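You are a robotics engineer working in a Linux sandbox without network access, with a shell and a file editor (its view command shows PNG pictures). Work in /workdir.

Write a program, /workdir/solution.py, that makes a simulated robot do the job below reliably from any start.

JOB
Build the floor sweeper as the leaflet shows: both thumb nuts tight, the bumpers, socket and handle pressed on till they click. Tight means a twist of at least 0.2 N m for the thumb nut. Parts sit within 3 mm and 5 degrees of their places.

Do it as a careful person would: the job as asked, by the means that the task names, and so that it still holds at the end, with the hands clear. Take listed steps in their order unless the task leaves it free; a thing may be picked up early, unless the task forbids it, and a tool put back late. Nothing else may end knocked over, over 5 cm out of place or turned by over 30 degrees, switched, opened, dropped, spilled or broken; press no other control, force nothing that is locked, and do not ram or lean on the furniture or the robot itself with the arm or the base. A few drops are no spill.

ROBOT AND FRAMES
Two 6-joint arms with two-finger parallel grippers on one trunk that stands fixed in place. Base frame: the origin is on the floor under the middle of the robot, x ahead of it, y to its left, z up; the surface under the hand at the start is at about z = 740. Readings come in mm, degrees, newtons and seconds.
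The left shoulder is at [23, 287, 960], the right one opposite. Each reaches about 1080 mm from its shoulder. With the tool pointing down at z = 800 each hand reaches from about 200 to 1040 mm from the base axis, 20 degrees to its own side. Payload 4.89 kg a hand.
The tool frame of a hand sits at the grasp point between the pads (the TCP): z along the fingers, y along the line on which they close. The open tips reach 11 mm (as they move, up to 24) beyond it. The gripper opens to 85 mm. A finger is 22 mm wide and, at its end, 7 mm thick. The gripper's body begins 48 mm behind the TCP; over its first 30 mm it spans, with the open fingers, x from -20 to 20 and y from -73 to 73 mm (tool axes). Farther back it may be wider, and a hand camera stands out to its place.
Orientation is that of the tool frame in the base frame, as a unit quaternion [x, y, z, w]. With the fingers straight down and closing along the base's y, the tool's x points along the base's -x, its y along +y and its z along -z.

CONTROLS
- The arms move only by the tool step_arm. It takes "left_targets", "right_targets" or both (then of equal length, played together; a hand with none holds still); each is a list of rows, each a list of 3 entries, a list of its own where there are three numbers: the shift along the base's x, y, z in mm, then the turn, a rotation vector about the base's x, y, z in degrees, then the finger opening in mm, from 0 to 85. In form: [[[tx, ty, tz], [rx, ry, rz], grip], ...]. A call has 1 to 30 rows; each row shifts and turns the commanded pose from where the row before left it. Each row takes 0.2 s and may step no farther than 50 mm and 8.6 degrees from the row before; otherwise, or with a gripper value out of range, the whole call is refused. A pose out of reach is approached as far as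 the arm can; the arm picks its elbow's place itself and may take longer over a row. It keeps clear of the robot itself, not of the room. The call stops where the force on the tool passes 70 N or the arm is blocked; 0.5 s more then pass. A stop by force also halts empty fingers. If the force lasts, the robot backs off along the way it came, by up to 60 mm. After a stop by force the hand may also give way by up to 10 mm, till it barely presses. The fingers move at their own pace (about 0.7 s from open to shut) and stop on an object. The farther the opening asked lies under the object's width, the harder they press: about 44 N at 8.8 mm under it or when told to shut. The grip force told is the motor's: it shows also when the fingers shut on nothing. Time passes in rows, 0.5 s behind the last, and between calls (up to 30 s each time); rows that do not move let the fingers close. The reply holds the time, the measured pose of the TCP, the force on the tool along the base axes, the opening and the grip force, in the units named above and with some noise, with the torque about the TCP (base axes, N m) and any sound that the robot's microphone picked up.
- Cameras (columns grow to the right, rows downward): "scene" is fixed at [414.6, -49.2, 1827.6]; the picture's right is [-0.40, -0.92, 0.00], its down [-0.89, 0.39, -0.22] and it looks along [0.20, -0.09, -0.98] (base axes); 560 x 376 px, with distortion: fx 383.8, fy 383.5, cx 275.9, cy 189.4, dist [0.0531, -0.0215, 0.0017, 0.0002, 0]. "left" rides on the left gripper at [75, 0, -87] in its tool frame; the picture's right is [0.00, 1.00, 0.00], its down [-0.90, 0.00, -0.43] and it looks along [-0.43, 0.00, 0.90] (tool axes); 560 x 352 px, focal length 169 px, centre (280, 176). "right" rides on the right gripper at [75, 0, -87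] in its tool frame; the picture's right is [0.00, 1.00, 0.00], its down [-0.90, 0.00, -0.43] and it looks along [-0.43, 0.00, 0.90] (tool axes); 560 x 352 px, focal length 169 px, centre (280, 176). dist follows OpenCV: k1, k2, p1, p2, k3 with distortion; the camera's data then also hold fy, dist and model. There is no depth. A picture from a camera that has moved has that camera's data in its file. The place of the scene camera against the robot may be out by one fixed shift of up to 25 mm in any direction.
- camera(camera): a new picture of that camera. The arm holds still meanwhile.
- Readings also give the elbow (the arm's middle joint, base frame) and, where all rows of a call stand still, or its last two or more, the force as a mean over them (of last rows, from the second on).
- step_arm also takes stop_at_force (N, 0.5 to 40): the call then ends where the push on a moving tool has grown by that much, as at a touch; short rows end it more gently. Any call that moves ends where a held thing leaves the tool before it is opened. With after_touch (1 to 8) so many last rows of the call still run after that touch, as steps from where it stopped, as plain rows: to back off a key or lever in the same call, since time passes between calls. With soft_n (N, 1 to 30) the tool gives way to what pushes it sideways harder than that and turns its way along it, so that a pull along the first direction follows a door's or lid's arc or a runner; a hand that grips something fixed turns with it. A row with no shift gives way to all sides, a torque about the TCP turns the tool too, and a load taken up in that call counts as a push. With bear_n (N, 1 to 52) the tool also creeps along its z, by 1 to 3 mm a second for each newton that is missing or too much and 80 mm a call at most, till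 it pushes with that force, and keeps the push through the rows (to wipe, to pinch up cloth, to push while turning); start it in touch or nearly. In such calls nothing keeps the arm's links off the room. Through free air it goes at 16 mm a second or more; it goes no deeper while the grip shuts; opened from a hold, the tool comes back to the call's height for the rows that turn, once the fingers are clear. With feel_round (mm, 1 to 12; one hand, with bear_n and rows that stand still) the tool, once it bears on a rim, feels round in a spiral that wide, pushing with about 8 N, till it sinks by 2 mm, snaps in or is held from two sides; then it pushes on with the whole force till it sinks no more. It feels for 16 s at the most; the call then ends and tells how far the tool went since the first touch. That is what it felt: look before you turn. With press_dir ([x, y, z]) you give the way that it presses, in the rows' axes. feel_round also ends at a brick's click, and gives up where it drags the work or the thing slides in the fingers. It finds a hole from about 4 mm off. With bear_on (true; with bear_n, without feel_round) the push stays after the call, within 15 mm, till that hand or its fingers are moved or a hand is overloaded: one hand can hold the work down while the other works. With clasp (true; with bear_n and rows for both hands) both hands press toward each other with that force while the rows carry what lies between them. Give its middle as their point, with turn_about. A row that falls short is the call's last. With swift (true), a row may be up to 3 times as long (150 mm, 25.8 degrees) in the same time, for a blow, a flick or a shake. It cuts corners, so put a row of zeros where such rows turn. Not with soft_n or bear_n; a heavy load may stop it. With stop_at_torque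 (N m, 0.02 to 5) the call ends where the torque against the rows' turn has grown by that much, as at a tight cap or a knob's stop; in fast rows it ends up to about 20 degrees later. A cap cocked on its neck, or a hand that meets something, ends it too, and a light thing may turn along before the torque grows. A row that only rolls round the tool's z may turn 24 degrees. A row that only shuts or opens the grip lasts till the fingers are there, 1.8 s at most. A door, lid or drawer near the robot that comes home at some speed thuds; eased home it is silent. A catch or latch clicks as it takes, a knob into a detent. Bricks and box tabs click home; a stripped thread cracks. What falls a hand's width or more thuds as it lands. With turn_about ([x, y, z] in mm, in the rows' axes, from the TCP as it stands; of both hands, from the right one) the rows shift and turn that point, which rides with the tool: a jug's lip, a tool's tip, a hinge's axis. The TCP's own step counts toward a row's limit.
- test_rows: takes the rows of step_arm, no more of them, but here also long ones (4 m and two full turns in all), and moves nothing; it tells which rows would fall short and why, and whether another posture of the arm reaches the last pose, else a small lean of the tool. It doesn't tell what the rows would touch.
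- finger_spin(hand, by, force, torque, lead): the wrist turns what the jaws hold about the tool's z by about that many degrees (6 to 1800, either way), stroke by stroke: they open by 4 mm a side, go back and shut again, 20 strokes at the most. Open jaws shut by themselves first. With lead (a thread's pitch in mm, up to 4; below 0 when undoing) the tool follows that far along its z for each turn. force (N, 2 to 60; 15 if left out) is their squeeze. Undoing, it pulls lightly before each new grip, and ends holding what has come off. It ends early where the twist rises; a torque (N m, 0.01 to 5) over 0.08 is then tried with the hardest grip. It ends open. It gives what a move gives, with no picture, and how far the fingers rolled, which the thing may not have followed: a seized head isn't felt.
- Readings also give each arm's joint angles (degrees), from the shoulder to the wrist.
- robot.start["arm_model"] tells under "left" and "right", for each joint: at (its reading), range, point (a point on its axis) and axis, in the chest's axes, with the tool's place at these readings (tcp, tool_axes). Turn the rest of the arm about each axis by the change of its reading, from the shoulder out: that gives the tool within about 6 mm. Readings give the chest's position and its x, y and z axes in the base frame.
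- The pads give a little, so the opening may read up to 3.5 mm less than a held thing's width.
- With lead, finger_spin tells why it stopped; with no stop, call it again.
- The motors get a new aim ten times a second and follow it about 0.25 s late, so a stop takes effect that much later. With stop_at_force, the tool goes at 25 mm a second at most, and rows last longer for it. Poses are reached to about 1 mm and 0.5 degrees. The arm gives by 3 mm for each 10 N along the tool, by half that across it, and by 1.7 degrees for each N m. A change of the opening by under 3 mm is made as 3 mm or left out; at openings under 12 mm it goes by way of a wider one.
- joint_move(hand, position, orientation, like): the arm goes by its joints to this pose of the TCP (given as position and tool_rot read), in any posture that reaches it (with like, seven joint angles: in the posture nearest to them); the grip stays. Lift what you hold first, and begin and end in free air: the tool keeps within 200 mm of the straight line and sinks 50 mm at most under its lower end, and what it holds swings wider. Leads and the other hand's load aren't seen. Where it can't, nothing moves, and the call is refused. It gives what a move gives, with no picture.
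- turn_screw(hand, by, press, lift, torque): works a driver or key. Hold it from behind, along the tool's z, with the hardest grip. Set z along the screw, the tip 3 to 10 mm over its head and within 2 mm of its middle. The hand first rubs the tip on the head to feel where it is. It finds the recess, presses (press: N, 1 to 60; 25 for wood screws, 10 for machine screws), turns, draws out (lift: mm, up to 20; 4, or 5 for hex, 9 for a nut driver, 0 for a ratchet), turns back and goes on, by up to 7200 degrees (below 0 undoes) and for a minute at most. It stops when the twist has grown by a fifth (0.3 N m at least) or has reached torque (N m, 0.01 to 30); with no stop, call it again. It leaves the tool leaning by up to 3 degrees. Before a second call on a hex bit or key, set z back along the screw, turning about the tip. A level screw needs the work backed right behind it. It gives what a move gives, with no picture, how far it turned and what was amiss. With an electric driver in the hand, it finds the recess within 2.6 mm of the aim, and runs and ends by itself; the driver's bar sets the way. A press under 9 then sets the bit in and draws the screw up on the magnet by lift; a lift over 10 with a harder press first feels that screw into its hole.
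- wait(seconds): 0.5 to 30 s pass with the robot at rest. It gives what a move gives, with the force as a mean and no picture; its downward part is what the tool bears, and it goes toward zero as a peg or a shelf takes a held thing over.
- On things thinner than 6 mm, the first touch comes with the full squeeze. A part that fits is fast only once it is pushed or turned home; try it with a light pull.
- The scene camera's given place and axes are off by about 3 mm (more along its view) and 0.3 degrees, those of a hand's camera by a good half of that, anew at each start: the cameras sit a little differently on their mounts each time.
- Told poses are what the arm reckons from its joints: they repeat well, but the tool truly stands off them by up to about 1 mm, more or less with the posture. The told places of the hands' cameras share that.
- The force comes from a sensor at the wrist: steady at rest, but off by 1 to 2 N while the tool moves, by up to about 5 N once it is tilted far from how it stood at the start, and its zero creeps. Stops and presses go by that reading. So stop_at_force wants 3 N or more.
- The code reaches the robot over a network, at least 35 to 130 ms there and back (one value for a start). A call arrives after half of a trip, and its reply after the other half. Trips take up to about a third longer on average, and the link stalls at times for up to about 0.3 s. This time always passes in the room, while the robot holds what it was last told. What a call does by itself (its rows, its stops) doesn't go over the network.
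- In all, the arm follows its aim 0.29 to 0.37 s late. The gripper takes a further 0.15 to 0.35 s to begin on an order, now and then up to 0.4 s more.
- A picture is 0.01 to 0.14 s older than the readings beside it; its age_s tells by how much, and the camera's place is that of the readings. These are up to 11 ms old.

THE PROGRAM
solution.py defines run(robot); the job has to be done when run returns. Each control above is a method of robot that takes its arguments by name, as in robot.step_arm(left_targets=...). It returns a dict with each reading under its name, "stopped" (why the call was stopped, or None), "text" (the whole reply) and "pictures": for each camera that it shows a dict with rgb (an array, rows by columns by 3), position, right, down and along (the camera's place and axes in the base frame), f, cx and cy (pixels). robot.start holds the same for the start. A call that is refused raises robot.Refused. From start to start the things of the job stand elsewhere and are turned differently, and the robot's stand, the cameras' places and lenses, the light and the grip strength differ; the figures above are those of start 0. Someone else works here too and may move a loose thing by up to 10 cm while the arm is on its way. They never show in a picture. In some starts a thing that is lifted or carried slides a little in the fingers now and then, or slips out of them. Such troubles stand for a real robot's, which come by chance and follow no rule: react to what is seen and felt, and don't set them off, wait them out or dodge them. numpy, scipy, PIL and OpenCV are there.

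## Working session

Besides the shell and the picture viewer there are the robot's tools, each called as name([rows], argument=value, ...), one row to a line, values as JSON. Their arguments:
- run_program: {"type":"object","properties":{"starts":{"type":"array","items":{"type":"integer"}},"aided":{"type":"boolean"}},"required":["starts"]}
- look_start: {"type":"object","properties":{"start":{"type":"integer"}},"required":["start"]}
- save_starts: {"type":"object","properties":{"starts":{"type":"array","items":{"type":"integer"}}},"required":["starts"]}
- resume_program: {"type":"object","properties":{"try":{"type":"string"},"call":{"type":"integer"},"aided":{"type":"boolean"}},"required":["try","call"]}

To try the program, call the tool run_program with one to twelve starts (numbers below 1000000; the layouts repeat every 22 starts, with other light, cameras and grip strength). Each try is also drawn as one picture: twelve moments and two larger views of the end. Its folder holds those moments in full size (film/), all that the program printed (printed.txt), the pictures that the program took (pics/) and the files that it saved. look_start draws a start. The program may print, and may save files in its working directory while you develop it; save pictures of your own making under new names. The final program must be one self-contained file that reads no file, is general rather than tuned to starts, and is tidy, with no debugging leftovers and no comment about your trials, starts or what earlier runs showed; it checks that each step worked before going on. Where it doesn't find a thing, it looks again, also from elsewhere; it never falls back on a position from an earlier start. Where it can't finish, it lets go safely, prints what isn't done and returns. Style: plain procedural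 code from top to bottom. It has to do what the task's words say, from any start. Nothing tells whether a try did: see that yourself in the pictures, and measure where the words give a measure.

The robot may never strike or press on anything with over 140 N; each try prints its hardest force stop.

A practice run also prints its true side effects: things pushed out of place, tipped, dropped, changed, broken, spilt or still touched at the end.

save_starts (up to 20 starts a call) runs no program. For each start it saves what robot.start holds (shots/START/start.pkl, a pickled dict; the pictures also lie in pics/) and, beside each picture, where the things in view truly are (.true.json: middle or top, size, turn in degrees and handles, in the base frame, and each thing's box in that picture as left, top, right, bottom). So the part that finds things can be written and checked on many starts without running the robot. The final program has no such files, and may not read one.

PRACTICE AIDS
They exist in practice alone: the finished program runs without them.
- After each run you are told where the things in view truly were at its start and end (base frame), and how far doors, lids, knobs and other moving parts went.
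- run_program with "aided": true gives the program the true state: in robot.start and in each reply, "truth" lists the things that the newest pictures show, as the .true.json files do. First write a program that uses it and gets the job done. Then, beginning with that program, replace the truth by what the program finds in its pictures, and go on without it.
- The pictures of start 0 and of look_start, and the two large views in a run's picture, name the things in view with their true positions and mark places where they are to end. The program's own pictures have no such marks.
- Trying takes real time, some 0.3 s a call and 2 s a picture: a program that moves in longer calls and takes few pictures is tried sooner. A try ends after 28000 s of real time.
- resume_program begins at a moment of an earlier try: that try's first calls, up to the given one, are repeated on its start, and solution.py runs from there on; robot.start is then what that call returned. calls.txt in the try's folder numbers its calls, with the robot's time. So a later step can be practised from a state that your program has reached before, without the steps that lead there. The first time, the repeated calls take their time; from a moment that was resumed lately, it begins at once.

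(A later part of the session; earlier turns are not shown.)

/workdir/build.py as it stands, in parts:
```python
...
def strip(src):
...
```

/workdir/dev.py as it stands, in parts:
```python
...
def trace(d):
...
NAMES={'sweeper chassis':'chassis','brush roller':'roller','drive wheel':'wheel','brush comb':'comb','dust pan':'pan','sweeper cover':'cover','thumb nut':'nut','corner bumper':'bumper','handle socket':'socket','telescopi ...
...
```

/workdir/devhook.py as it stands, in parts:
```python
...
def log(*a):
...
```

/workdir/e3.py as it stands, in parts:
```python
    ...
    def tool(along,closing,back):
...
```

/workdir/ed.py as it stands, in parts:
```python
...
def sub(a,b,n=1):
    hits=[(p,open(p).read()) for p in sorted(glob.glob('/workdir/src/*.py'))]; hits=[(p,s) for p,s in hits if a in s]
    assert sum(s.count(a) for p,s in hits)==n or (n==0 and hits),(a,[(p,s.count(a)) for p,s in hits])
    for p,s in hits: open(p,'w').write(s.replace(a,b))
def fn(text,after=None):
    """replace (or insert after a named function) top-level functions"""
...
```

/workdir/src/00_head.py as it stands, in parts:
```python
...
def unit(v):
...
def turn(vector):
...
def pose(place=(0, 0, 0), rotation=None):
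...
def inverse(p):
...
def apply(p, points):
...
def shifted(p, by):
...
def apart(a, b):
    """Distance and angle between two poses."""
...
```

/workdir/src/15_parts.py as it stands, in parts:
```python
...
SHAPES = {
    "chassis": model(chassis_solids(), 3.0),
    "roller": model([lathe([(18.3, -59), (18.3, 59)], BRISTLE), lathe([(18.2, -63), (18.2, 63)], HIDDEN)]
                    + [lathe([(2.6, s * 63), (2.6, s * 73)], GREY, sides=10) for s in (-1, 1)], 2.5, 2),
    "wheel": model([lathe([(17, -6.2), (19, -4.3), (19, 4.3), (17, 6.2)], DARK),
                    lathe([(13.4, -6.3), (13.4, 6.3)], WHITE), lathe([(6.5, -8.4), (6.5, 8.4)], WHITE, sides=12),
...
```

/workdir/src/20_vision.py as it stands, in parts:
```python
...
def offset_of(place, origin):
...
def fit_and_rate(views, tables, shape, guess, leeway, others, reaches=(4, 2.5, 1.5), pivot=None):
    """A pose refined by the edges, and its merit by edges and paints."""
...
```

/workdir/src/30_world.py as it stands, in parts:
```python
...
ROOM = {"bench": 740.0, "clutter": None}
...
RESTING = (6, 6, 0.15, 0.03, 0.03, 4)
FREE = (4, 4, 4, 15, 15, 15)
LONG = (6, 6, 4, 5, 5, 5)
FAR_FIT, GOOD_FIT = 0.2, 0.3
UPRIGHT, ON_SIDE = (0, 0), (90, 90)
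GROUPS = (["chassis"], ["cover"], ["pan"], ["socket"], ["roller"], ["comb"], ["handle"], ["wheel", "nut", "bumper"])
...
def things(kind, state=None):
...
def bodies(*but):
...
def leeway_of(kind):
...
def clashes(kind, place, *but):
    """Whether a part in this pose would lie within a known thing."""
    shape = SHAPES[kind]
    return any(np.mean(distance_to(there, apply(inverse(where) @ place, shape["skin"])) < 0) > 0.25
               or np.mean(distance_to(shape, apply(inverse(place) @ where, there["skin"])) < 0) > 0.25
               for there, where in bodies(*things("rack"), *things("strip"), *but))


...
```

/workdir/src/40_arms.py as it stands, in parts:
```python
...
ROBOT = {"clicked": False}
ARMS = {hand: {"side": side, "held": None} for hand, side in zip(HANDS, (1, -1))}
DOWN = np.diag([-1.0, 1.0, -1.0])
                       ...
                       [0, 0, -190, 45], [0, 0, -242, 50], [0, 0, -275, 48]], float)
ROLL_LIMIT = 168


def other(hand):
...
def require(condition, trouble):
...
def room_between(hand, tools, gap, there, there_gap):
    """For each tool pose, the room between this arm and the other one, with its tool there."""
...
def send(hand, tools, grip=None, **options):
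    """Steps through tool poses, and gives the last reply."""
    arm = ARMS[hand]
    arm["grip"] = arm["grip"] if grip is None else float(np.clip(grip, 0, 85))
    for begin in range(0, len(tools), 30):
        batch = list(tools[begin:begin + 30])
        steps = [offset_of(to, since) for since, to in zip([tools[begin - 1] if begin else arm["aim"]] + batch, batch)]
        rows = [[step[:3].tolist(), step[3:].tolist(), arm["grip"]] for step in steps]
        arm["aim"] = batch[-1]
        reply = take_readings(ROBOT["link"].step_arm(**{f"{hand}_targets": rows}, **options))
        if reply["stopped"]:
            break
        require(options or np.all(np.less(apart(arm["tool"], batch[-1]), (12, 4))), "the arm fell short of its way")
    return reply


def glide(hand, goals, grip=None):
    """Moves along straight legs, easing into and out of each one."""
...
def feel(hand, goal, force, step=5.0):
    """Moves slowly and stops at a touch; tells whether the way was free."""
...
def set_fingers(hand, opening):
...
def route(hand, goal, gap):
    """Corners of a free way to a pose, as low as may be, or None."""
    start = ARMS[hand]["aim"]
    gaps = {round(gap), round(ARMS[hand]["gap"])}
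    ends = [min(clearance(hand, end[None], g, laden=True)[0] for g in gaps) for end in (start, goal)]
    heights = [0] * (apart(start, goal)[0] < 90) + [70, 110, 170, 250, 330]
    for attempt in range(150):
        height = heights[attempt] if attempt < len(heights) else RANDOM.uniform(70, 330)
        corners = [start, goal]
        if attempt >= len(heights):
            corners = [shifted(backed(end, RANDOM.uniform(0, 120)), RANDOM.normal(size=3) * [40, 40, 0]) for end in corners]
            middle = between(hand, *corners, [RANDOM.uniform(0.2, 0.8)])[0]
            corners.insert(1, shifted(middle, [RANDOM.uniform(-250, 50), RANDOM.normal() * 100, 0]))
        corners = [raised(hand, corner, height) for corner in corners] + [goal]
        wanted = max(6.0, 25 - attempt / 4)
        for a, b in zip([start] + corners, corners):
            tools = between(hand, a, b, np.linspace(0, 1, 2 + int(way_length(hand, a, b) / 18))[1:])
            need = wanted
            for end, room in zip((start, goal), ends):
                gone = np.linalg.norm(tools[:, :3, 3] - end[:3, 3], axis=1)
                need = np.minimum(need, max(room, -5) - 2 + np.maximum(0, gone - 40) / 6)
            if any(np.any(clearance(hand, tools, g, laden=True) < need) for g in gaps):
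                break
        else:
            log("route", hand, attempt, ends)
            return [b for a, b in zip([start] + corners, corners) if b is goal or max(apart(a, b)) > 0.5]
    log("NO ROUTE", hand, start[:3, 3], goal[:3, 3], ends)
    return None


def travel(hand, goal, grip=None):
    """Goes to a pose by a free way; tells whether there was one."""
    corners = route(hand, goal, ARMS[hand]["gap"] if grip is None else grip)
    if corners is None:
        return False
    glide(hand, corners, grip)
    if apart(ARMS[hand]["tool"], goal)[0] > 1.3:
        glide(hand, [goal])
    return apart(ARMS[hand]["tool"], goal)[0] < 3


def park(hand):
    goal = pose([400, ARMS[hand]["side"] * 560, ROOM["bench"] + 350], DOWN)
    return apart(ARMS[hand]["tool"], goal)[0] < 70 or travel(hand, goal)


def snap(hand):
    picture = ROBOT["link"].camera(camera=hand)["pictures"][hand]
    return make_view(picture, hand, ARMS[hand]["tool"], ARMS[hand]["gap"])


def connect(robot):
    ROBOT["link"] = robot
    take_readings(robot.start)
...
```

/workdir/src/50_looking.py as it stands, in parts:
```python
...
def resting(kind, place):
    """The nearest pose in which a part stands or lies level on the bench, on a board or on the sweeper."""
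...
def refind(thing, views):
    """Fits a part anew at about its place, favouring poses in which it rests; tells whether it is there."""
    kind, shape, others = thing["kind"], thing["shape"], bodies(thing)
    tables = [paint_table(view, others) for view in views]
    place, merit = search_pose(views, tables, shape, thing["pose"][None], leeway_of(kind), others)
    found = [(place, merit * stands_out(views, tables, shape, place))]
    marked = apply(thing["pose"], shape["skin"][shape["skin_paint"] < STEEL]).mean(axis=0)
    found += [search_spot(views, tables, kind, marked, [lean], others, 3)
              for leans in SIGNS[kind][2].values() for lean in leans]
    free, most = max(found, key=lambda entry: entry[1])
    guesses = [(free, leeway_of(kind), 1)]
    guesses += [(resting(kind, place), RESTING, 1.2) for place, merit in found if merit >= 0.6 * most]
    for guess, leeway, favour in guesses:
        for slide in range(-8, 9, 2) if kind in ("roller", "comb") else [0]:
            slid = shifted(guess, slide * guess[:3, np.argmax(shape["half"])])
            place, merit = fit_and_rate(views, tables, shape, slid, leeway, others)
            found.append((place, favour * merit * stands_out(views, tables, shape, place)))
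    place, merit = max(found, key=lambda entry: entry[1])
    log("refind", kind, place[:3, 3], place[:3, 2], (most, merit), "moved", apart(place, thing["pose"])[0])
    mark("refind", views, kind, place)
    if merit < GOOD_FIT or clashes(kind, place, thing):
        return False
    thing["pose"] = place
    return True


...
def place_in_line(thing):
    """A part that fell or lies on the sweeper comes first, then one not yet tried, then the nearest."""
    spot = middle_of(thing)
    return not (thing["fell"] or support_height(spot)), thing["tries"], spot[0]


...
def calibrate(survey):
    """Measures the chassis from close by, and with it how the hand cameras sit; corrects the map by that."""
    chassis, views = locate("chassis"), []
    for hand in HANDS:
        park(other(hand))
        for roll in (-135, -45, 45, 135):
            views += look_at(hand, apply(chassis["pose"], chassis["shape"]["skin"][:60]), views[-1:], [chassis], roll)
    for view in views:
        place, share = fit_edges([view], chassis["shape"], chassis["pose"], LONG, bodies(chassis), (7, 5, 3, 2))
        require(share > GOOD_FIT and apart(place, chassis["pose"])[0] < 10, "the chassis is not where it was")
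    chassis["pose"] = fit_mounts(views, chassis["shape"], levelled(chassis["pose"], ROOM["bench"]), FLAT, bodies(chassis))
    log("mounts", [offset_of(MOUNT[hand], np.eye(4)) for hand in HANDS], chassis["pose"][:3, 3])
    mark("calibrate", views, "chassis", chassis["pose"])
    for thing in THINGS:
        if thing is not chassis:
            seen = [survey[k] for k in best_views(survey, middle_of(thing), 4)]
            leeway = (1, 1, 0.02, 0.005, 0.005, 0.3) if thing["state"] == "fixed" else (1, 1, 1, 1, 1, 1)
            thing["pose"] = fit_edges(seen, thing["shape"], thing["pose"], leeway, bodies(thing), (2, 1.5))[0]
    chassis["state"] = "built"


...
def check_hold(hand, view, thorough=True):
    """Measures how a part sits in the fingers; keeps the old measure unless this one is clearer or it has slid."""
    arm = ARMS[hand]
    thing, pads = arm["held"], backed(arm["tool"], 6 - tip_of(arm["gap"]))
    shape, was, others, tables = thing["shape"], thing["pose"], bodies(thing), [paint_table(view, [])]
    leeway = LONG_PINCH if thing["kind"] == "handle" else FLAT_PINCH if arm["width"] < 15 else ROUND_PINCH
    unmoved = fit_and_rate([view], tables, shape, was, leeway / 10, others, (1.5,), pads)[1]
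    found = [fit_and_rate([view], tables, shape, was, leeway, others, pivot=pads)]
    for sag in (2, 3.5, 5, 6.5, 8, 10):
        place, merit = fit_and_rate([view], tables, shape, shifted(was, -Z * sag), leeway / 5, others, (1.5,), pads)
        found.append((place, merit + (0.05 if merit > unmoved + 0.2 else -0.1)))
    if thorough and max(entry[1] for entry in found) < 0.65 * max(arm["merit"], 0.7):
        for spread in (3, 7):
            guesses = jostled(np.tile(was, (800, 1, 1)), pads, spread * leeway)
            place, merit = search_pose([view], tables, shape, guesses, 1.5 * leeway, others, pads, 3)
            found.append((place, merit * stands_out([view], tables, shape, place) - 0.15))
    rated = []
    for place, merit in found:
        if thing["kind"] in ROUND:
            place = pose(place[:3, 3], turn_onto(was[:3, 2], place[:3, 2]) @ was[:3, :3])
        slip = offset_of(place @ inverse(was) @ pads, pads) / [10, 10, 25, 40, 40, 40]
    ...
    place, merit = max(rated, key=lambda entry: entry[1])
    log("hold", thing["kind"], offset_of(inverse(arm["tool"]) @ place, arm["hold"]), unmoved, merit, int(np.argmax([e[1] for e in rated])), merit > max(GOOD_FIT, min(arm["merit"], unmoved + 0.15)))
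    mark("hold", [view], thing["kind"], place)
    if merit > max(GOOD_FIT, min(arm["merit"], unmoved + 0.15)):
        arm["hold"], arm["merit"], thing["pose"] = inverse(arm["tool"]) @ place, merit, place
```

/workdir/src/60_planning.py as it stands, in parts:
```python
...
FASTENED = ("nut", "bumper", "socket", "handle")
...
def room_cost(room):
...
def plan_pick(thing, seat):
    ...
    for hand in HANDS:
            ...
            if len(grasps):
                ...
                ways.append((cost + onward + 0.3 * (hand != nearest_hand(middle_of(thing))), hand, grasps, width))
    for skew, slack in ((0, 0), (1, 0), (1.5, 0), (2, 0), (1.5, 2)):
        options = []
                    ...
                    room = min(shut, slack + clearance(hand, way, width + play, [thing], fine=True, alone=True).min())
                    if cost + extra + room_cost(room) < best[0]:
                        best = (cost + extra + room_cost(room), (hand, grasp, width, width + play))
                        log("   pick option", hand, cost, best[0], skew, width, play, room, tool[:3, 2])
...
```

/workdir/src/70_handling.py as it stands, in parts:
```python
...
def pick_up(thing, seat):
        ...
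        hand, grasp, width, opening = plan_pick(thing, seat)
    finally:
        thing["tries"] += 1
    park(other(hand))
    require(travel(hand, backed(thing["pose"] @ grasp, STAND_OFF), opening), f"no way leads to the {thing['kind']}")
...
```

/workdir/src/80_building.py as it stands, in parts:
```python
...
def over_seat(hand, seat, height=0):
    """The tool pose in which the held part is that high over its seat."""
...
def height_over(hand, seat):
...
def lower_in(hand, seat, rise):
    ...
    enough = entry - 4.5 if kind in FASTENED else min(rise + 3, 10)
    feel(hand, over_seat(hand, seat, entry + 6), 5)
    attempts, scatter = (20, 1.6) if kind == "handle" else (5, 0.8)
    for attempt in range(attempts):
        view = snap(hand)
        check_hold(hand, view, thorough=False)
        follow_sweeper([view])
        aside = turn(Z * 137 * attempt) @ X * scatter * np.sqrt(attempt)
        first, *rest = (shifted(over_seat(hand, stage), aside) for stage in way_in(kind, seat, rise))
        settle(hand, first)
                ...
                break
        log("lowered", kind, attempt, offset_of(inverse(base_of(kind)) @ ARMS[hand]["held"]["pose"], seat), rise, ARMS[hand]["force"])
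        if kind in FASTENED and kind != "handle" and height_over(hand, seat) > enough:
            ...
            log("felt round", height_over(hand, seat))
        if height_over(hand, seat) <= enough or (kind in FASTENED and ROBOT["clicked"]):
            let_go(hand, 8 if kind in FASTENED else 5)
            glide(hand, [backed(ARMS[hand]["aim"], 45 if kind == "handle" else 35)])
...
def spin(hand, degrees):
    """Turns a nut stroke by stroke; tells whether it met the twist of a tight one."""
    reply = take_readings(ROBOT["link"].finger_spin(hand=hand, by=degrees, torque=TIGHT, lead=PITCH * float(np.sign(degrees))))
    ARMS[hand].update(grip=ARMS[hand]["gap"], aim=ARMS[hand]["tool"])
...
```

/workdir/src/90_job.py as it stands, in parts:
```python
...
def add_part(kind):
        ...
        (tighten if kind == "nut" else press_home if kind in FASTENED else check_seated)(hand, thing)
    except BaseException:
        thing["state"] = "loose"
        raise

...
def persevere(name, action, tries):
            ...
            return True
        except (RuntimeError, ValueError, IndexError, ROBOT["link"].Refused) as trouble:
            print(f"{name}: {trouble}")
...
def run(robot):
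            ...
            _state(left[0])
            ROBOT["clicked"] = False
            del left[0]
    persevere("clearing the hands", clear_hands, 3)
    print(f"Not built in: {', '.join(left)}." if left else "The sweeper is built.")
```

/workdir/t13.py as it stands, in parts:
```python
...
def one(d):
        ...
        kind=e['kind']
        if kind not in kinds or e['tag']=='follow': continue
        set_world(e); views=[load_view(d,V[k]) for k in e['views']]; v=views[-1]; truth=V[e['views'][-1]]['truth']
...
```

```bash
cd /workdir && cp -r src /tmp/src_015 && cat > /tmp/p.py <<'E'
import sys; sys.path.insert(0,'/workdir')
from ed import *
sub('''        batch = list(tools[begin:begin + 30])
''','''        require(not begin or np.all(np.less(apart(arm["tool"], tools[begin - 1]), (12, 4))), "the arm fell short")
        batch = list(tools[begin:begin + 30])
''')
sub('''        require(options or np.all(np.less(apart(arm["tool"], batch[-1]), (12, 4))), "the arm fell short of its way")
''','')
fn('''
def travel(hand, goal, grip=None):
    """Goes to a pose by a free way; tells whether it got there."""
    arm = ARMS[hand]
    corners = route(hand, goal, arm["gap"] if grip is None else grip)
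    if corners is None and grip is not None and arm["gap"] > grip + 5:
        set_fingers(hand, grip)
        corners = route(hand, goal, grip)
    if corners is None:
        return False
    glide(hand, corners, grip)
    if 1.3 < apart(arm["tool"], goal)[0] < 12:
        glide(hand, [goal])
    return apart(arm["tool"], goal)[0] < 3


def parked(hand):
    return pose([400, ARMS[hand]["side"] * 560, ROOM["bench"] + 350], DOWN)


def park(hand):
    return apart(ARMS[hand]["tool"], parked(hand))[0] < 70 or travel(hand, parked(hand))
''')
sub('np.maximum(0, gone - 40) / 6)','np.maximum(0, gone - 40 - attempt) / 6)')
# refind
sub('''    guesses = [(free, leeway_of(kind), 1)]
''','''    guesses = [(free, leeway_of(kind), 1), (thing["pose"], SLIGHT, 1)]
''')
sub('''    for guess, leeway, favour in guesses:
''','''    if kind in ("nut", "bumper", "socket"):
        guesses += [(resting(kind, pose(free[:3, 3], turn(X * flip))), RESTING, 1.2) for flip in (0, 180)]
    for guess, leeway, favour in guesses:
''')
sub('''LONG = (6, 6, 4, 5, 5, 5)
''','''LONG = (6, 6, 4, 5, 5, 5)
SLIGHT = (1, 1, 1, 1, 1, 1)
''')
sub('else (1, 1, 1, 1, 1, 1)','else SLIGHT')
sub('''               for there, where in bodies(*things("rack"), *things("strip"), *but))''',
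'''               for there, where in bodies(*things("rack"), *things("strip"), *holders, *but))''')
sub('''    """Whether a part in this pose would lie within a known thing."""
    shape = SHAPES[kind]
''','''    """Whether a part in this pose would lie within a known thing that isn't made to hold it."""
    shape = SHAPES[kind]
    holders = things("cover", "built") + things("socket", "built") if kind in ("socket", "handle") else []
''')
sub('"fell"','"astray"',0)
sub('''        thing["state"] = "loose"
        raise''','''        thing.update(state="loose", astray=True)
        raise''')
sub('''    finally:
        thing["tries"] += 1
''','''    finally:
        thing.update(tries=thing["tries"] + 1, astray=False)
''')
sub('A part that fell or lies on the sweeper comes first','A part that went astray or lies on the sweeper comes first')
sub('except BaseException:','except SETBACKS:')
sub('except (RuntimeError, ValueError, IndexError, ROBOT["link"].Refused) as trouble:','except SETBACKS as trouble:')
# one place that talks to the robot
sub('''ROLL_LIMIT = 168
''','''ROLL_LIMIT = 168
SETBACKS = (RuntimeError, ValueError, IndexError)
''')
fn('''
def call(control, **arguments):
    try:
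        return getattr(ROBOT["link"], control)(**arguments)
    except ROBOT["link"].Refused as refusal:
        raise RuntimeError(f"a call was refused: {refusal}") from refusal
''',after='require')
sub('ROBOT["link"].step_arm(**{','call("step_arm", **{')
sub('ROBOT["link"].camera(camera=hand)','call("camera", camera=hand)')
sub('ROBOT["link"].finger_spin(hand=hand,','call("finger_spin", hand=hand,')
# picking
sub('for skew, slack in ((0, 0), (1, 0), (1.5, 0), (2, 0), (1.5, 2)):','for skew, slack in [(0, 0)] + [(1, 0), (1.5, 0), (2, 0)] * 3 + [(1.5, 2)] * 2:')
sub('''                    if cost + extra + room_cost(room) < best[0]:
''','''                    room = min(room, room_between(hand, way, width + play, parked(other(hand)), 85).min())
                    if cost + extra + room_cost(room) < best[0]:
''')
# lowering
fn('''
def tries_round(kind, tool):
    """Where to try for the way in: round the aim, then along the pads, as the part may have slid that way."""
    count, scatter = (20, 1.6) if kind == "handle" else (3, 0.9)
    along = unit(np.cross(tool[:3, 1], Z))
    return ([turn(Z * 137 * k) @ X * scatter * np.sqrt(k) for k in range(count)]
            + [along * side * far for far in (2, 3.5, 5) for side in (1, -1)])
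''',after='way_in')
sub('''    attempts, scatter = (20, 1.6) if kind == "handle" else (5, 0.8)
    for attempt in range(attempts):
''','''    for aside in tries_round(kind, ARMS[hand]["tool"]):
''')
sub('''        aside = turn(Z * 137 * attempt) @ X * scatter * np.sqrt(attempt)
''','')
sub('log("lowered", kind, attempt,','log("lowered", kind, aside[:2],')
sub('''        if height_over(hand, seat) <= enough or (kind in FASTENED and ROBOT["clicked"]):
''','''        strayed = np.linalg.norm(ARMS[hand]["tool"][:2, 3] - rest[-1][:2, 3]) > 5.5
        if (height_over(hand, seat) <= enough and not strayed) or (kind in FASTENED and ROBOT["clicked"]):
''')
sub('''    feel(hand, over_seat(hand, seat, entry + 6), 5)
''','''    ROBOT["clicked"] = False
    feel(hand, over_seat(hand, seat, entry + 6), 5)
''')
E
python3 /tmp/p.py; grep -h 'went since' runs/01[0-5]*/log.txt | sed 's/.*went since the first touch: //' | cut -c1-100 | head -20; grep -h lowered runs/015*/log.txt | awk '{print $4,$5}' | sort | uniq -c
```

```text
[0.1, 0.0, -0.3]
[1.3, -0.4, 0.2] | stopped in row 3 (left hand): it sank and bears again, or is held from two sides;
[1.0, -0.8, -14.5] | stopped in row 4 (right hand): it sank and bears again, or is held from two sid
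[2.8, -0.2, -0.6]
[2.0, 0.3, -0.4]
[2.7, -0.3, -0.4]
[-3.0, -0.4, 0.2] | stopped in row 4 (right hand): it sank and bears again, or is held from two side
[6.0, 10.0, -14.4] | stopped in row 4 (left hand): it sank and bears again, or is held from two side
[-1.5, -1.9, -0.1] | stopped in row 4 (right hand): it sank and bears again, or is held from two sid
[-0.2, -0.4, 0.0] | stopped in row 4 (right hand): it sank and bears again, or is held from two side
[0.4, 3.0, -0.2]
[3.2, -0.5, -0.2]
[2.8, 0.5, -0.5]
[1.9, 3.8, -0.4]
[3.0, 0.0, -0.3]
[1.2, -7.5, -7.6] | stopped in row 4 (right hand): it sank and bears again, or is held from two side
[0.3, 0.4, 0.1] | stopped in row 4 (right hand): it sank and bears again, or is held from two sides;
[0.3, 0.0, -6.5] | stopped in row 4 (left hand): it sank and bears again, or is held from two sides;
[-0.1, 0.3, -6.8] | stopped in row 4 (right hand): it sank and bears again, or is held from two side
[0.4, -0.3, -6.7] | stopped in row 4 (right hand): it sank and bears again, or is held from two side
     39 bumper 0
     20 comb 0
     10 cover 0
      1 cover 1
      1 handle 0
     21 nut 0
     20 pan 0
     18 roller 0
      7 roller 1
      6 roller 2
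      6 roller 3
      6 roller 4
      2 socket 0
     43 wheel 0
```

```bash
cd /workdir && cat > t17.py <<'E'
"""t17.py runs: accepted hold updates after the first, error before and after"""
from dev import *
import re
for d in [d for p in sys.argv[1:] for d in sorted(glob.glob('runs/'+p))]:
    es=build.trace(d); V={e['n']:e for e in es if e['what']=='view'}
    LG={}
    for l in open(d+'/log.txt'):
        m=re.match(r'\[(\d+) \d+s\] hold \w+ \[(.*)\] (\S+) (\S+) (\d+) (\w+)',l)
        if m: LG[int(m[1])]=(m[2],float(m[3]),float(m[4]),int(m[5]),m[6]=='True')
    prev=0
    for e in es:
        if e['what']!='fit': continue
        if e['tag']=='take': prev=0
        if e['tag']=='hold' and e['n'] in LG:
            g=LG[e['n']]; v=V[e['views'][-1]]; mid=SHAPES[e['kind']]['middle']; m=apply(e['place'],mid)
            ts=[t for t in v['truth'] or [] if NAMES.get(t['name'])==e['kind']]
            if ts:
                t=min(ts,key=lambda t:np.linalg.norm(m-t['centre']))
                was=min((apply(x['pose'],mid) for x in e['things'] if x['kind']==e['kind']),key=lambda p:np.linalg.norm(p-m))
                a,b=(np.linalg.norm(p-t['centre']) for p in (was,m))
                if (g[4] and prev and g[2]<prev) or (b if g[4] else a)>2: print(d[5:],e['n'],e['kind'],'err %.1f -> %.1f'%(a,b),'prev',prev,g[1:],' '.join(g[0].split()))
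            if g[4]: prev=g[2]
E
python3 t17.py '015*' '013*' | grep -v 'start36 [12]'
```

```text
015_start33 217 wheel err 1.6 -> 0.7 prev 0.7 (0.19, 0.52, 0, True) -1.07 0.04 -0.97 0.26 2.63 -0.15
015_start33 236 wheel err 2.0 -> 2.0 prev 0.91 (0.18, 0.19, 0, False) 0.03 -0. 0.01 0. 0. -0.
015_start33 314 comb err 1.1 -> 0.6 prev 0.95 (0.46, 0.64, 0, True) -0.46 -0.26 -0.05 -0. -0.57 -0.02
015_start33 343 comb err 0.8 -> 0.8 prev 0.98 (0.46, 0.62, 0, True) 0.09 -0.28 -0.13 -0. -0.03 -0.01
015_start33 598 bumper err 1.0 -> 0.8 prev 0.73 (0.54, 0.71, 0, True) 0.31 -0.06 0.29 -0.19 0.87 -0.
015_start33 707 bumper err 2.4 -> 1.7 prev 0.76 (0.23, 0.58, 0, True) -1.19 0.02 -0.9 -0.14 0.26 -0.
015_start34 280 comb err 0.5 -> 0.5 prev 0.94 (0.49, 0.81, 0, True) -0.48 -0.29 -0.07 -0. -0.34 -0.03
015_start34 313 comb err 0.5 -> 0.7 prev 0.91 (0.66, 0.84, 0, True) -0.23 -0.2 -0. -0. -0.01 -0.03
015_start34 349 pan err 0.7 -> 0.8 prev 0.76 (0.53, 0.74, 0, True) 0.4 -0.44 0.9 0. 0.5 -0.03
015_start34 438 nut err 2.1 -> 1.8 prev 0.49 (0.35, 0.38, 0, False) -0.32 0.02 -0.11 -0. -0.29 0.
015_start34 594 bumper err 1.3 -> 0.8 prev 0.71 (0.43, 0.67, 0, True) 0.46 -0.02 0.46 0.06 -1.64 0.
015_start35 64 roller err 1.9 -> 2.1 prev 0.71 (0.71, 0.77, 0, True) 0. -0.23 -0.13 -0. -0.06 -0.17
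015_start35 67 roller err 1.3 -> 1.6 prev 0.77 (0.55, 0.75, 0, True) -0.01 0.35 -0.21 -0. 0.81 -0.1
015_start35 160 wheel err 0.4 -> 5.2 prev 0.87 (0.0, 0.32, 3, True) 0.01 0. 5.01 -0. -0. 0.
015_start35 210 wheel err 0.4 -> 2.1 prev 0.83 (0.27, 0.66, 1, True) -0.02 0. 1.99 -0. 0. 0.
015_start35 286 comb err 2.5 -> 2.0 prev 0.63 (0.38, 0.6, 0, True) 0.01 0.03 0.56 0. 1.55 0.02
015_start35 385 pan err 4.4 -> 1.6 prev 0.83 (0.43, 0.72, 3, True) -0.1 -0. 5. -0. -0.08 0.
015_start35 409 cover err 2.3 -> 2.3 prev 0 (0.79, 0.79, 0, True) 0.14 -0.07 0.15 0.16 0.1 0.05
015_start36 85 roller err 4.4 -> 4.6 prev 0.79 (0.63, 0.72, 0, False) 0.03 0.17 -0.63 0. -0.2 0.09
015_start36 88 roller err 4.5 -> 4.7 prev 0.79 (0.38, 0.46, 0, False) -0.2 0.1 -0.38 0. 0.65 0.76
015_start36 93 roller err 3.8 -> 3.4 prev 0.79 (0.24, 0.38, 0, False) 0.42 -0.13 0. 0.01 0.21 1.68
015_start36 99 roller err 3.5 -> 3.4 prev 0.79 (0.21, 0.29, 0, False) 0.14 -0.11 0.1 0.01 -0.59 1.29
015_start36 300 roller err 6.9 -> 6.9 prev 0.41 (0.32, 0.35, 0, False) 0.09 -0.01 -0.03 -0.03 -0.41 -0.09
015_start36 303 roller err 7.1 -> 6.6 prev 0.41 (0.24, 0.37, 0, False) 0.5 0.01 -0.08 0.03 -2.13 0.23
015_start36 309 roller err 6.7 -> 6.8 prev 0.41 (0.33, 0.3, 0, False) -0.08 -0.01 0.01 -0.01 0.84 -0.11
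015_start36 315 roller err 7.4 -> 7.5 prev 0.41 (0.27, 0.33, 0, False) -0.11 0.01 -0. 0.07 0.57 0.28
015_start36 321 roller err 6.5 -> 6.6 prev 0.41 (0.3, 0.37, 0, False) -0.13 -0.02 0.01 -0.07 0.72 -0.32
015_start36 327 roller err 6.9 -> 7.1 prev 0.41 (0.12, 0.31, 0, True) -0.29 -0. 0.05 -0.04 2.05 -0.28
015_start38 95 wheel err 5.1 -> 0.1 prev 0.8 (0.21, 0.63, 3, True) -0. -0. 5.02 -0. 0. 0.
015_start38 169 wheel err 1.0 -> 0.6 prev 0.93 (0.43, 0.85, 0, True) -0.9 0.29 -0.28 0.17 1.17 0.09
015_start38 334 pan err 1.3 -> 0.9 prev 0.79 (0.57, 0.75, 0, True) 0.74 0.31 0.09 -0. -0.3 0.04
015_start39 185 wheel err 1.6 -> 0.8 prev 0.82 (0.4, 0.79, 0, True) 0.57 -0.27 0.63 -1.09 -0.6 -0.45
015_start39 334 comb err 1.1 -> 1.0 prev 0.94 (0.54, 0.81, 0, True) 0.33 -0.15 -0.01 -0. 0.51 -0.03
015_start39 366 comb err 0.3 -> 0.5 prev 0.96 (0.55, 0.79, 0, True) 0.25 0.33 -0.03 -0. 0.28 0.03
015_start39 454 cover err 6.1 -> 4.8 prev 0.81 (0.16, 0.27, 0, False) -0.48 0.33 1.37 -0.54 -2.42 -3.28
015_start39 457 cover err 6.2 -> 2.8 prev 0.81 (0.16, 0.44, 2, True) 0.41 -0.03 3.61 0.07 0.6 -0.04
015_start40 137 wheel err 0.2 -> 0.6 prev 0.78 (0.23, 0.45, 0, True) 0.57 -0.01 0.38 0. 0. -0.
015_start41 112 wheel err 1.9 -> 2.1 prev 0.79 (0.7, 0.85, 0, True) -0.56 0.04 -0.2 -0. -0. 0.
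015_start41 148 wheel err 0.5 -> 6.0 prev 0.85 (0.0, 0.56, 4, True) -0.06 0.01 6.5 -0. 0. 0.
015_start41 175 wheel err 0.9 -> 6.5 prev 0.78 (0.0, 0.31, 4, True) -0.02 -0.01 6.5 0. -0. -0.
015_start41 250 comb err 1.0 -> 0.8 prev 0.91 (0.59, 0.88, 0, True) 0.43 0.32 -0.12 0. 0.41 0.03
015_start41 369 cover err 2.1 -> 2.2 prev 0.85 (0.75, 0.79, 0, False) 0.35 0.09 0.29 0.24 0.27 0.18
015_start41 372 cover err 2.1 -> 2.2 prev 0.85 (0.84, 0.86, 0, True) -0.02 0.08 0.15 0.32 -0.09 0.11
015_start41 398 nut err 2.0 -> 2.1 prev 0 (0.37, 0.39, 0, True) 0.22 0.22 -0. -0.02 -0.46 0.06
015_start43 66 roller err 0.7 -> 0.6 prev 0.81 (0.47, 0.65, 0, True) -0.1 0.3 -0.11 -0. 0.85 0.03
015_start43 138 wheel err 0.8 -> 0.9 prev 0.81 (0.57, 0.74, 0, True) 0.48 0.01 0.38 -0. 0. 0.
015_start43 254 wheel err 1.1 -> 0.7 prev 0.66 (0.5, 0.62, 0, True) 0.38 0.09 0.2 0.13 -0.79 0.06
015_start44 324 comb err 0.5 -> 0.6 prev 0.77 (0.47, 0.71, 0, True) 0.02 -0.41 0.01 0. 0.07 -0.06
013_start11 97 nut err 4.0 -> 4.0 prev 0 (0.36, 0.38, 0, True) -0.15 0.08 -0.07 -0.03 -0.41 0.
013_start11 100 nut err 4.2 -> 4.0 prev 0.38 (0.48, 0.57, 0, True) -0.6 0.02 0.14 -0.02 0.39 -0.
013_start11 113 nut err 3.5 -> 3.4 prev 0 (0.57, 0.6, 0, True) -0.32 0.08 0.08 -0.04 -0.49 0.
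013_start3 184 socket err 0.4 -> 7.1 prev 0 (0.32, 0.34, 7, True) 6.62 2.02 2.2 -2.74 21.43 -4.74
013_start3 187 socket err 6.9 -> 6.9 prev 0.34 (0.51, 0.5, 0, True) -0.05 0.01 -0.01 0.06 -0.14 0.07
013_start6 68 cover err 2.1 -> 2.4 prev 0.8 (0.68, 0.7, 0, False) 0.1 -0.01 -0.29 -0.07 -0.05 0.07
013_start6 71 cover err 2.3 -> 2.2 prev 0.8 (0.73, 0.75, 0, False) -0.15 -0.02 -0.25 0.06 -0.12 0.05
013_start6 94 nut err 4.3 -> 4.1 prev 0 (0.47, 0.48, 0, True) 0.22 0.05 0.15 -0.16 0.49 -0.
013_start6 97 nut err 4.4 -> 4.3 prev 0.48 (0.67, 0.69, 0, True) -0.12 0.08 0.11 0.02 -1.2 0.
013_start6 110 nut err 3.4 -> 3.7 prev 0 (0.57, 0.68, 0, True) 0.25 0.02 0.39 -0.01 2.01 -0.
013_start6 116 nut err 3.8 -> 4.1 prev 0.68 (0.35, 0.4, 0, False) 0.3 0.01 0.31 -0.06 0.72 0.
013_start6 119 nut err 4.4 -> 4.8 prev 0.68 (0.28, 0.31, 0, False) 0.29 0.03 0.31 -0.01 1.02 0.
013_start6 200 socket err 0.7 -> 9.1 prev 0 (0.26, 0.31, 7, True) 3.35 0.15 9.18 0.14 23.25 0.24
013_start6 203 socket err 9.0 -> 9.2 prev 0.31 (0.48, 0.53, 0, True) 0.11 -0.04 0.09 -0.04 -0.38 -0.03
```

```bash
cd /workdir && cat > /tmp/p.py <<'E'
import sys; sys.path.insert(0,'/workdir')
from ed import *
sub('''    if thorough and max(entry[1] for entry in found) < 0.65 * max(arm["merit"], 0.7):
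''','''    if max(entry[1] for entry in found) < 0.8 * max(arm["merit"], 0.7):
        for sag in (3, 5, 7):
            place, merit = fit_and_rate([view], tables, shape, shifted(was, -Z * sag), leeway, others, pivot=pads)
            found.append((place, merit - 0.1))
    if thorough and max(entry[1] for entry in found) < 0.65 * max(arm["merit"], 0.7):
''')
sub('''    log("hold", thing["kind"], offset_of(inverse(arm["tool"]) @ place, arm["hold"]), unmoved, merit, int(np.argmax([e[1] for e in rated])), merit > max(GOOD_FIT, min(arm["merit"], unmoved + 0.15)))
''','''    needed = max(GOOD_FIT, (0.5 if thorough else 0.72) * arm["merit"], min(arm["merit"], unmoved + 0.15))
    log("hold", thing["kind"], offset_of(inverse(arm["tool"]) @ place, arm["hold"]), unmoved, merit, int(np.argmax([e[1] for e in rated])), merit > needed)
''')
sub('''    if merit > max(GOOD_FIT, min(arm["merit"], unmoved + 0.15)):''','''    if merit > needed:''')
E
python3 /tmp/p.py; sed -i "s/e\['tag'\]=='follow'/e['tag'] in ('follow','under')/" t13.py; time python3 t13.py cover,comb,nut 015_start39 015_start35 015_start41 | cut -c1-150
```

```text
015_start39 318 comb refind 0.1 -0.3 0.0 tilt 0.0/0 [0.85 1.06]
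320 take 0.4 -0.3 0.1 tilt 0.0/0 m 0.90
328 hold 0.4 -0.3 -0.9 tilt 0.0/0 0.37 0.93 0 -> -0.2 0.2 -0.7 tilt 0.6/0 [-0.6 -0.5 -0.2 0. -0.7 -0.1]
331 hold -0.1 -0.4 -0.2 tilt 0.0/1 0.39 0.65 0 -> -0.4 -0.1 -0.2 tilt 0.3/1 [-0.3 -0.2 -0. -0. -0.3 -0. ]
334 hold -0.6 -0.7 -0.4 tilt 0.3/1 0.55 0.88 0 -> -0.0 -0.7 -0.4 tilt 0.5/1 [ 0.6 -0.1 0. -0. 0.8 -0. ]
015_start39 350 comb refind -0.2 0.2 0.0 tilt 0.0/0 [0.85 0.98]
352 take 0.4 0.1 0.1 tilt 0.1/0 m 0.91
360 hold 0.4 0.1 0.1 tilt 0.1/1 0.70 0.96 0 -> -0.2 0.1 0.2 tilt 0.5/1 [-0.5 -0. -0.1 0. -0.5 -0. ]
363 hold 0.1 -1.3 -0.3 tilt 0.2/0 0.55 0.65 7
366 hold -0.2 -0.1 -0.2 tilt 0.2/1 0.58 0.81 0 -> 0.0 -0.4 -0.2 tilt 0.4/1 [ 0.3 0.3 -0. 0. 0.3 0. ]
015_start39 442 cover refind 0.7 -0.1 0.7 tilt 0.0/0 [0.82 0.98]
444 take 0.7 0.9 1.0 tilt 0.2/0 m 0.84
452 hold -0.7 1.1 1.0 tilt 0.2/0 0.79 0.82 0 -> -0.7 0.9 0.8 tilt 0.2/0 [-0.3 0.1 0.2 -0.3 -0.1 -0. ]
454 hold -0.0 1.0 6.0 tilt 0.4/0 0.16 0.62 9 -> -0.1 0.7 0.2 tilt 0.1/0 [-0.2 -0.1 5.8 0.1 0.2 -3.9]
457 hold -0.4 0.7 0.3 tilt 0.1/0 0.70 0.75 0 -> -0.5 0.8 0.8 tilt 0.1/0 [ 0.1 -0.1 -0.5 0.1 0.1 -0. ]
463 hold -0.3 0.4 0.8 tilt 0.3/0 0.78 0.79 0 -> -0.2 0.6 1.0 tilt 0.3/0 [ 0.3 0. -0.2 0.2 0.3 -0.2]
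015_start39 477 nut refind -0.4 0.2 0.6 tilt 0.0/0 [0.53 0.85]
479 take -0.5 0.1 0.5 tilt 0.0/0 m 0.65
487 hold -0.5 0.1 -0.5 tilt 0.0/0 0.50 0.57 0 -> -0.3 0.4 -0.5 tilt 1.2/0 [-0.1 0.2 -0. 0.1 1.2 -0. ]
489 hold 0.3 -0.0 -0.4 tilt 0.3/1 0.44 0.46 0
492 hold 0.3 0.1 -0.8 tilt 0.3/1 0.42 0.45 0
015_start39 522 nut refind -0.6 0.3 0.2 tilt 0.0/0 [0.35 0.41]
015_start39 542 nut refind -0.3 -0.3 0.2 tilt 0.0/0 [0.37 0.45]
015_start39 565 nut refind 0.1 0.0 0.2 tilt 0.0/0 [0.38 0.47]
015_start39 588 nut refind -0.3 -0.3 0.1 tilt 0.0/0 [0.35 0.42]
015_start39 613 nut refind -0.9 -0.2 0.6 tilt 0.0/0 [0.9 1.08]
615 take -0.4 0.4 0.5 tilt 0.0/0 m 0.81
623 hold -0.2 -0.6 0.5 tilt 0.0/1 0.64 0.64 0 -> 0.5 -0.3 0.3 tilt 0.9/1 [ 0.1 -0.1 0.2 -0. 0.9 0. ]
625 hold 0.3 0.3 -0.1 tilt 0.1/1 0.52 0.55 0
628 hold -0.2 0.7 -0.0 tilt 0.1/1 0.53 0.54 0
015_start35 274 comb refind 0.5 0.2 0.0 tilt 0.0/0 [0.95 1.13]
276 take 0.1 0.6 0.1 tilt 0.2/0 m 0.63
284 hold 0.1 0.6 0.1 tilt 0.2/1 0.45 0.65 0 -> 0.5 0.3 0.0 tilt 0.3/1 [-0.4 -0.3 0. 0. -0.2 -0.1]
286 hold 0.0 0.1 2.5 tilt 0.3/1 0.41 0.60 0 -> -0.0 0.1 2.0 tilt 1.8/1 [0. 0. 0.5 0. 1.5 0. ]
289 hold 0.1 0.5 1.4 tilt 0.2/1 0.45 0.57 7
015_start35 307 comb refind 0.5 0.1 0.2 tilt 0.0/0 [0.84 1.01]
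309 take 1.2 0.6 0.2 tilt 0.1/0 m 0.73
317 hold 1.2 0.6 0.2 tilt 0.1/1 0.59 0.62 0 -> 1.5 0.4 0.1 tilt 0.1/1 [-0.3 -0.2 0.1 -0. -0.2 -0.1]
319 hold 1.1 0.4 0.2 tilt 0.6/1 0.61 0.68 0 -> 1.3 0.4 -0.0 tilt 0.4/1 [-0.2 -0.1 0.2 -0. 0.4 -0. ]
322 hold 0.8 0.7 -0.0 tilt 0.4/0 0.62 0.55 0
015_start35 398 cover refind 0.9 1.3 0.7 tilt 0.0/0 [0.54 0.97]
401 take 0.6 1.6 1.2 tilt 0.0/0 m 0.85
409 hold 0.6 3.0 1.2 tilt 0.0/0 0.67 0.80 0 -> 0.6 2.2 0.6 tilt 0.2/0 [-0.8 0.1 0.5 -0.1 -0.1 0.1]
411 hold 1.2 1.3 -0.1 tilt 0.3/0 0.74 0.74 0
414 hold -0.1 1.6 0.5 tilt 0.2/0 0.72 0.74 0
015_start35 426 nut refind -0.0 1.2 0.6 tilt 0.0/0 [0.58 0.89]
428 take 0.6 -83.7 0.6 tilt 0.0/0 m 0.00
015_start35 432 nut refind -0.4 0.0 0.6 tilt 0.0/0 [0.85 1.02]
434 take -0.4 -0.3 0.6 tilt 0.0/0 m 0.80
442 hold -0.4 -0.3 0.6 tilt 0.0/1 0.62 0.65 0 -> -0.4 0.4 0.3 tilt 1.2/1 [ 0.3 -0. 0.3 0. 1.2 -0. ]
444 hold -1.0 -0.9 -0.2 tilt 0.3/1 0.53 0.55 0
447 hold -0.1 -1.1 0.3 tilt 0.3/1 0.61 0.62 0
015_start35 479 nut refind -53.2 -64.6 0.6 tilt 0.0/0 [0. 0.]
015_start35 483 nut refind -0.3 0.6 0.6 tilt 0.0/0 [0.71 0.87]
485 take -0.3 0.6 0.6 tilt 0.0/0 m 0.75
493 hold 0.1 1.5 -0.4 tilt 0.0/0 0.59 0.61 0 -> -0.4 1.2 -0.5 tilt 0.8/0 [ 0. -0.2 0.1 -0. 0.8 -0. ]
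495 hold 0.7 -1.4 -0.1 tilt 0.3/1 0.50 0.53 0
498 hold -1.3 -0.6 -0.9 tilt 0.4/1 0.46 0.53 0
015_start41 235 comb refind 0.1 0.5 -0.0 tilt 0.0/0 [0.9 1.08]
237 take -0.2 0.3 0.0 tilt 0.1/0 m 0.68
245 hold -0.2 0.3 0.0 tilt 0.1/0 0.71 0.92 0 -> -0.0 -0.1 0.1 tilt 0.1/0 [ 0.1 0.4 -0.1 -0. 0.1 -0. ]
247 hold -0.0 0.7 -0.4 tilt 0.2/0 0.71 0.91 0 -> -0.2 0.7 -0.4 tilt 0.3/0 [-0.2 -0. -0. -0. -0.4 -0.1]
250 hold -1.0 0.2 0.1 tilt 0.2/0 0.59 0.88 0 -> -0.5 -0.2 0.3 tilt 0.2/0 [ 0.5 0.4 -0.1 -0. 0.4 -0. ]
015_start41 268 comb refind 0.2 -0.0 0.0 tilt 0.0/0 [0.8 0.98]
270 take 1.0 0.2 0.1 tilt 0.1/0 m 0.54
276 hold 1.1 -0.8 1.1 tilt 0.1/1 0.27 0.66 0 -> 0.7 -0.3 1.1 tilt 0.3/1 [ 0.4 0.6 -0.1 -0. 0.4 0.1]
278 hold -0.0 -0.1 0.6 tilt 0.2/0 0.60 0.74 0 -> 0.4 -0.0 0.4 tilt 0.3/0 [-0.5 0.1 0.2 0. 0.1 -0. ]
281 hold 0.2 -0.7 0.5 tilt 0.4/0 0.66 0.68 0
015_start41 357 cover refind -0.1 0.6 1.0 tilt 0.0/0 [0.43 0.96]
359 take -0.4 1.5 1.6 tilt 0.2/0 m 0.88
367 hold -0.4 1.5 0.6 tilt 0.2/0 0.72 0.86 0 -> 0.1 1.9 0.5 tilt 0.1/0 [ 0.1 0.6 0. -0.1 -0. 0. ]
369 hold 0.3 1.5 1.4 tilt 0.1/0 0.76 0.80 0
372 hold 0.9 1.6 1.0 tilt 0.4/1 0.85 0.87 0 -> 1.0 1.7 0.9 tilt 0.4/1 [-0. 0.1 0.2 0.3 -0.1 0.1]
015_start41 385 nut refind -0.2 -1.1 0.6 tilt 0.0/0 [0.54 0.86]
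390 take 0.3 -0.1 0.4 tilt 0.1/0 m 0.81
398 hold -0.4 -0.8 0.4 tilt 0.1/0 0.47 0.61 8 -> -0.5 -0.7 -4.6 tilt 1.6/0 [-3.1 0.7 4.1 -0.5 1.4 -0.6]
015_start41 407 nut refind -0.4 0.4 0.6 tilt 0.0/0 [0.79 0.92]
409 take -0.3 -0.2 0.6 tilt 0.0/0 m 0.86
417 hold -0.3 -0.2 -0.4 tilt 0.0/0 0.73 0.81 0 -> -0.1 0.1 -0.4 tilt 0.1/0 [-0.4 -0.1 -0. 0. -0.1 0. ]
419 hold -0.8 -0.7 -1.0 tilt 0.2/0 0.58 0.59 0
422 hold -0.5 -0.1 -0.1 tilt 0.2/0 0.51 0.51 0
015_start41 455 nut refind 0.9 -0.2 0.2 tilt 0.0/0 [0.39 0.46]
015_start41 476 nut refind 0.6 -0.2 0.6 tilt 0.0/0 [0.73 0.89]
478 take 0.8 0.5 0.6 tilt 0.0/0 m 0.71
486 hold 0.3 -0.4 0.6 tilt 0.0/0 0.58 0.59 0 -> 0.3 0.0 0.5 tilt 0.7/0 [0.1 0.1 0.2 0.1 0.7 0. ]
488 hold 0.3 0.2 0.5 tilt 0.1/1 0.54 0.55 0
491 hold -0.1 0.1 0.2 tilt 0.2/1 0.50 0.57 0
real	0m45.736s
user	1m12.950s
sys	0m1.049s
```

```bash
cd /workdir && cat > /tmp/p.py <<'E'
import sys; sys.path.insert(0,'/workdir')
from ed import *
sub('''    if max(entry[1] for entry in found) < 0.8 * max(arm["merit"], 0.7):''','''    if max(entry[1] for entry in found) < 0.65 * max(arm["merit"], 0.7):''')
sub('''    if thorough and max(entry[1] for entry in found) < 0.65 * max(arm["merit"], 0.7):
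        for spread in (3, 7):
''','''        for spread in (3, 7) if thorough else ():
''')
E
python3 /tmp/p.py; cat > flt.py <<'E'
import sys,re,numpy as np
head='';n=0
for l in sys.stdin:
    if 'refind' in l: head=' '.join(l.split()[:3])
    m=re.findall(r'(\S+) (\S+) (\S+) tilt (\S+)/(\d+)',l)
    if not m: continue
    n+=1; e=np.array(m[-1],float); t=min(e[4],180-e[4])
    if np.linalg.norm(e[:3])>2.3 or (('nut' in head or 'bumper' in head) and abs(e[3]-t)>6): print(head,'|',l.strip()[:170])
print(n,'fits')
E
time python3 t13.py roller,wheel,comb,pan,cover,nut,bumper,socket '015*' > /tmp/t13.out; python3 flt.py < /tmp/t13.out
```

```text
015_start33 102 wheel | 104 take 2.1 -1.4 3.4 tilt 52.6/121 m 0.16
015_start33 251 wheel | 264 hold -2.4 -0.6 0.3 tilt 31.9/60 0.28 0.31 0
015_start33 251 wheel | 267 take -1.8 -1.2 0.8 tilt 32.0/60 m 0.44
015_start33 251 wheel | 281 hold -0.9 -1.6 1.0 tilt 89.6/11 0.37 0.75 4 -> -0.9 -1.6 -5.5 tilt 89.6/11 [-0.6 0.1 6.5 0. 0. 0. ]
015_start33 251 wheel | 285 hold 0.2 -3.4 -4.8 tilt 88.7/16 0.25 0.34 0
015_start33 330 comb | 343 hold -0.6 0.1 -1.1 tilt 0.4/0 0.44 0.65 7 -> 0.6 -0.2 -3.6 tilt 2.4/0 [-1.1 -0.3 2.6 0. -2. -0. ]
015_start33 330 comb | 346 hold 0.3 -0.6 -3.3 tilt 2.4/0 0.59 0.69 0 -> -0.4 -0.3 -3.0 tilt 2.5/0 [ 0.7 0.3 -0.3 -0. -0.1 0. ]
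015_start34 53 roller | 015_start34 53 roller refind -17.4 0.0 -0.5 tilt 90.0/28 [0.15 0.4 ]
015_start34 106 wheel | 015_start34 106 wheel refind -4.9 -67.7 -2.0 tilt 31.6/79 [0. 0.]
015_start34 458 nut | 015_start34 458 nut refind -37.3 -6.2 43.1 tilt nan/180 [0.11 0.11]
015_start35 175 wheel | 210 hold 0.4 0.1 -0.3 tilt 89.9/10 0.33 0.67 1 -> 0.4 0.1 -2.3 tilt 89.9/10 [-0. 0. 2. -0. 0. 0.]
015_start35 398 cover | 409 hold -0.6 -3.0 1.2 tilt 0.0/0 0.66 0.79 0 -> -0.6 -2.2 0.6 tilt 0.2/0 [-0.8 0.1 0.5 -0.1 -0.1 0.1]
015_start35 426 nut | 428 take -9.7 -83.2 0.6 tilt 0.0/0 m 0.00
015_start35 479 nut | 015_start35 479 nut refind -53.2 -64.6 0.6 tilt 0.0/0 [0. 0.]
015_start36 68 roller | 015_start36 68 roller refind -14.2 133.3 -6.0 tilt 89.7/23 [0. 0.]
015_start36 72 roller | 85 hold 3.9 0.3 2.1 tilt 75.4/22 0.63 0.63 0
015_start36 72 roller | 88 hold 4.4 0.2 0.5 tilt 89.7/22 0.43 0.47 0
015_start36 72 roller | 93 hold 3.7 0.6 -1.0 tilt 89.4/24 0.27 0.35 0
015_start36 215 roller | 015_start36 215 roller refind -3.2 -0.4 3.0 tilt 87.4/23 [0.27 0.33]
015_start36 215 roller | 218 take -3.2 -0.9 3.0 tilt 87.4/23 m 0.74
015_start36 215 roller | 226 hold -4.0 0.2 3.0 tilt 87.4/22 0.44 0.70 0 -> -3.9 -0.3 2.4 tilt 86.3/22 [ 0.1 0.5 0.6 -0. -1.1 -0.7]
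015_start36 215 roller | 228 hold -3.0 -0.0 2.7 tilt 83.3/29 0.51 0.59 0
015_start36 215 roller | 231 hold -3.7 0.1 2.2 tilt 89.6/24 0.34 0.63 2 -> -3.7 0.1 -1.3 tilt 89.6/24 [-0.1 0. 3.5 0. 0. -0. ]
015_start36 215 roller | 237 hold -3.1 0.1 -4.5 tilt 89.9/26 0.28 0.29 0
015_start38 317 pan | 015_start38 317 pan refind 2.6 68.6 -3.1 tilt 1.3/0 [0.16 0.16]
015_start39 105 wheel | 015_start39 105 wheel refind 200.0 -1.0 -2.0 tilt 42.2/90 [0.01 0.01]
015_start39 318 comb | 331 hold 0.1 0.4 -0.2 tilt 0.0/1 0.32 0.56 10 -> -0.3 0.0 -4.9 tilt 4.1/1 [ 0.4 -0.4 4.7 0.1 -4.1 -0.5]
015_start39 318 comb | 334 hold -0.1 0.6 -5.1 tilt 4.1/1 0.70 0.86 0 -> 0.6 0.6 -5.2 tilt 3.7/1 [-0.7 0. 0.1 -0. 0.4 -0. ]
015_start44 226 wheel | 257 hold 0.4 0.4 0.0 tilt 80.4/27 0.27 0.62 3 -> 0.4 0.4 -5.0 tilt 80.4/27 [ 0.4 -0.8 4.9 0. 0. -0. ]
015_start44 226 wheel | 260 hold -2.0 -0.3 -4.3 tilt 90.0/30 0.28 0.29 0
015_start44 620 bumper | 015_start44 620 bumper refind -8.5 3.2 -0.0 tilt nan/0 [0.28 0.28]
015_start44 852 bumper | 015_start44 852 bumper refind -513.2 -72.9 -0.3 tilt 74.4/0 [0.07 0.07]
015_start44 1077 bumper | 015_start44 1077 bumper refind -433.3 292.2 -3.4 tilt 90.0/0 [0.25 0.35]
1055 fits/workdir/t9.py:13: RuntimeWarning: invalid value encountered in arccos
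  u=unit(ax*[1,1,0]); tilt=np.degrees(np.arccos(abs(place[2,2])))
/workdir/t9.py:13: RuntimeWarning: invalid value encountered in arccos
  u=unit(ax*[1,1,0]); tilt=np.degrees(np.arccos(abs(place[2,2])))

real	5m50.534s
user	11m4.038s
sys	0m6.908s
```

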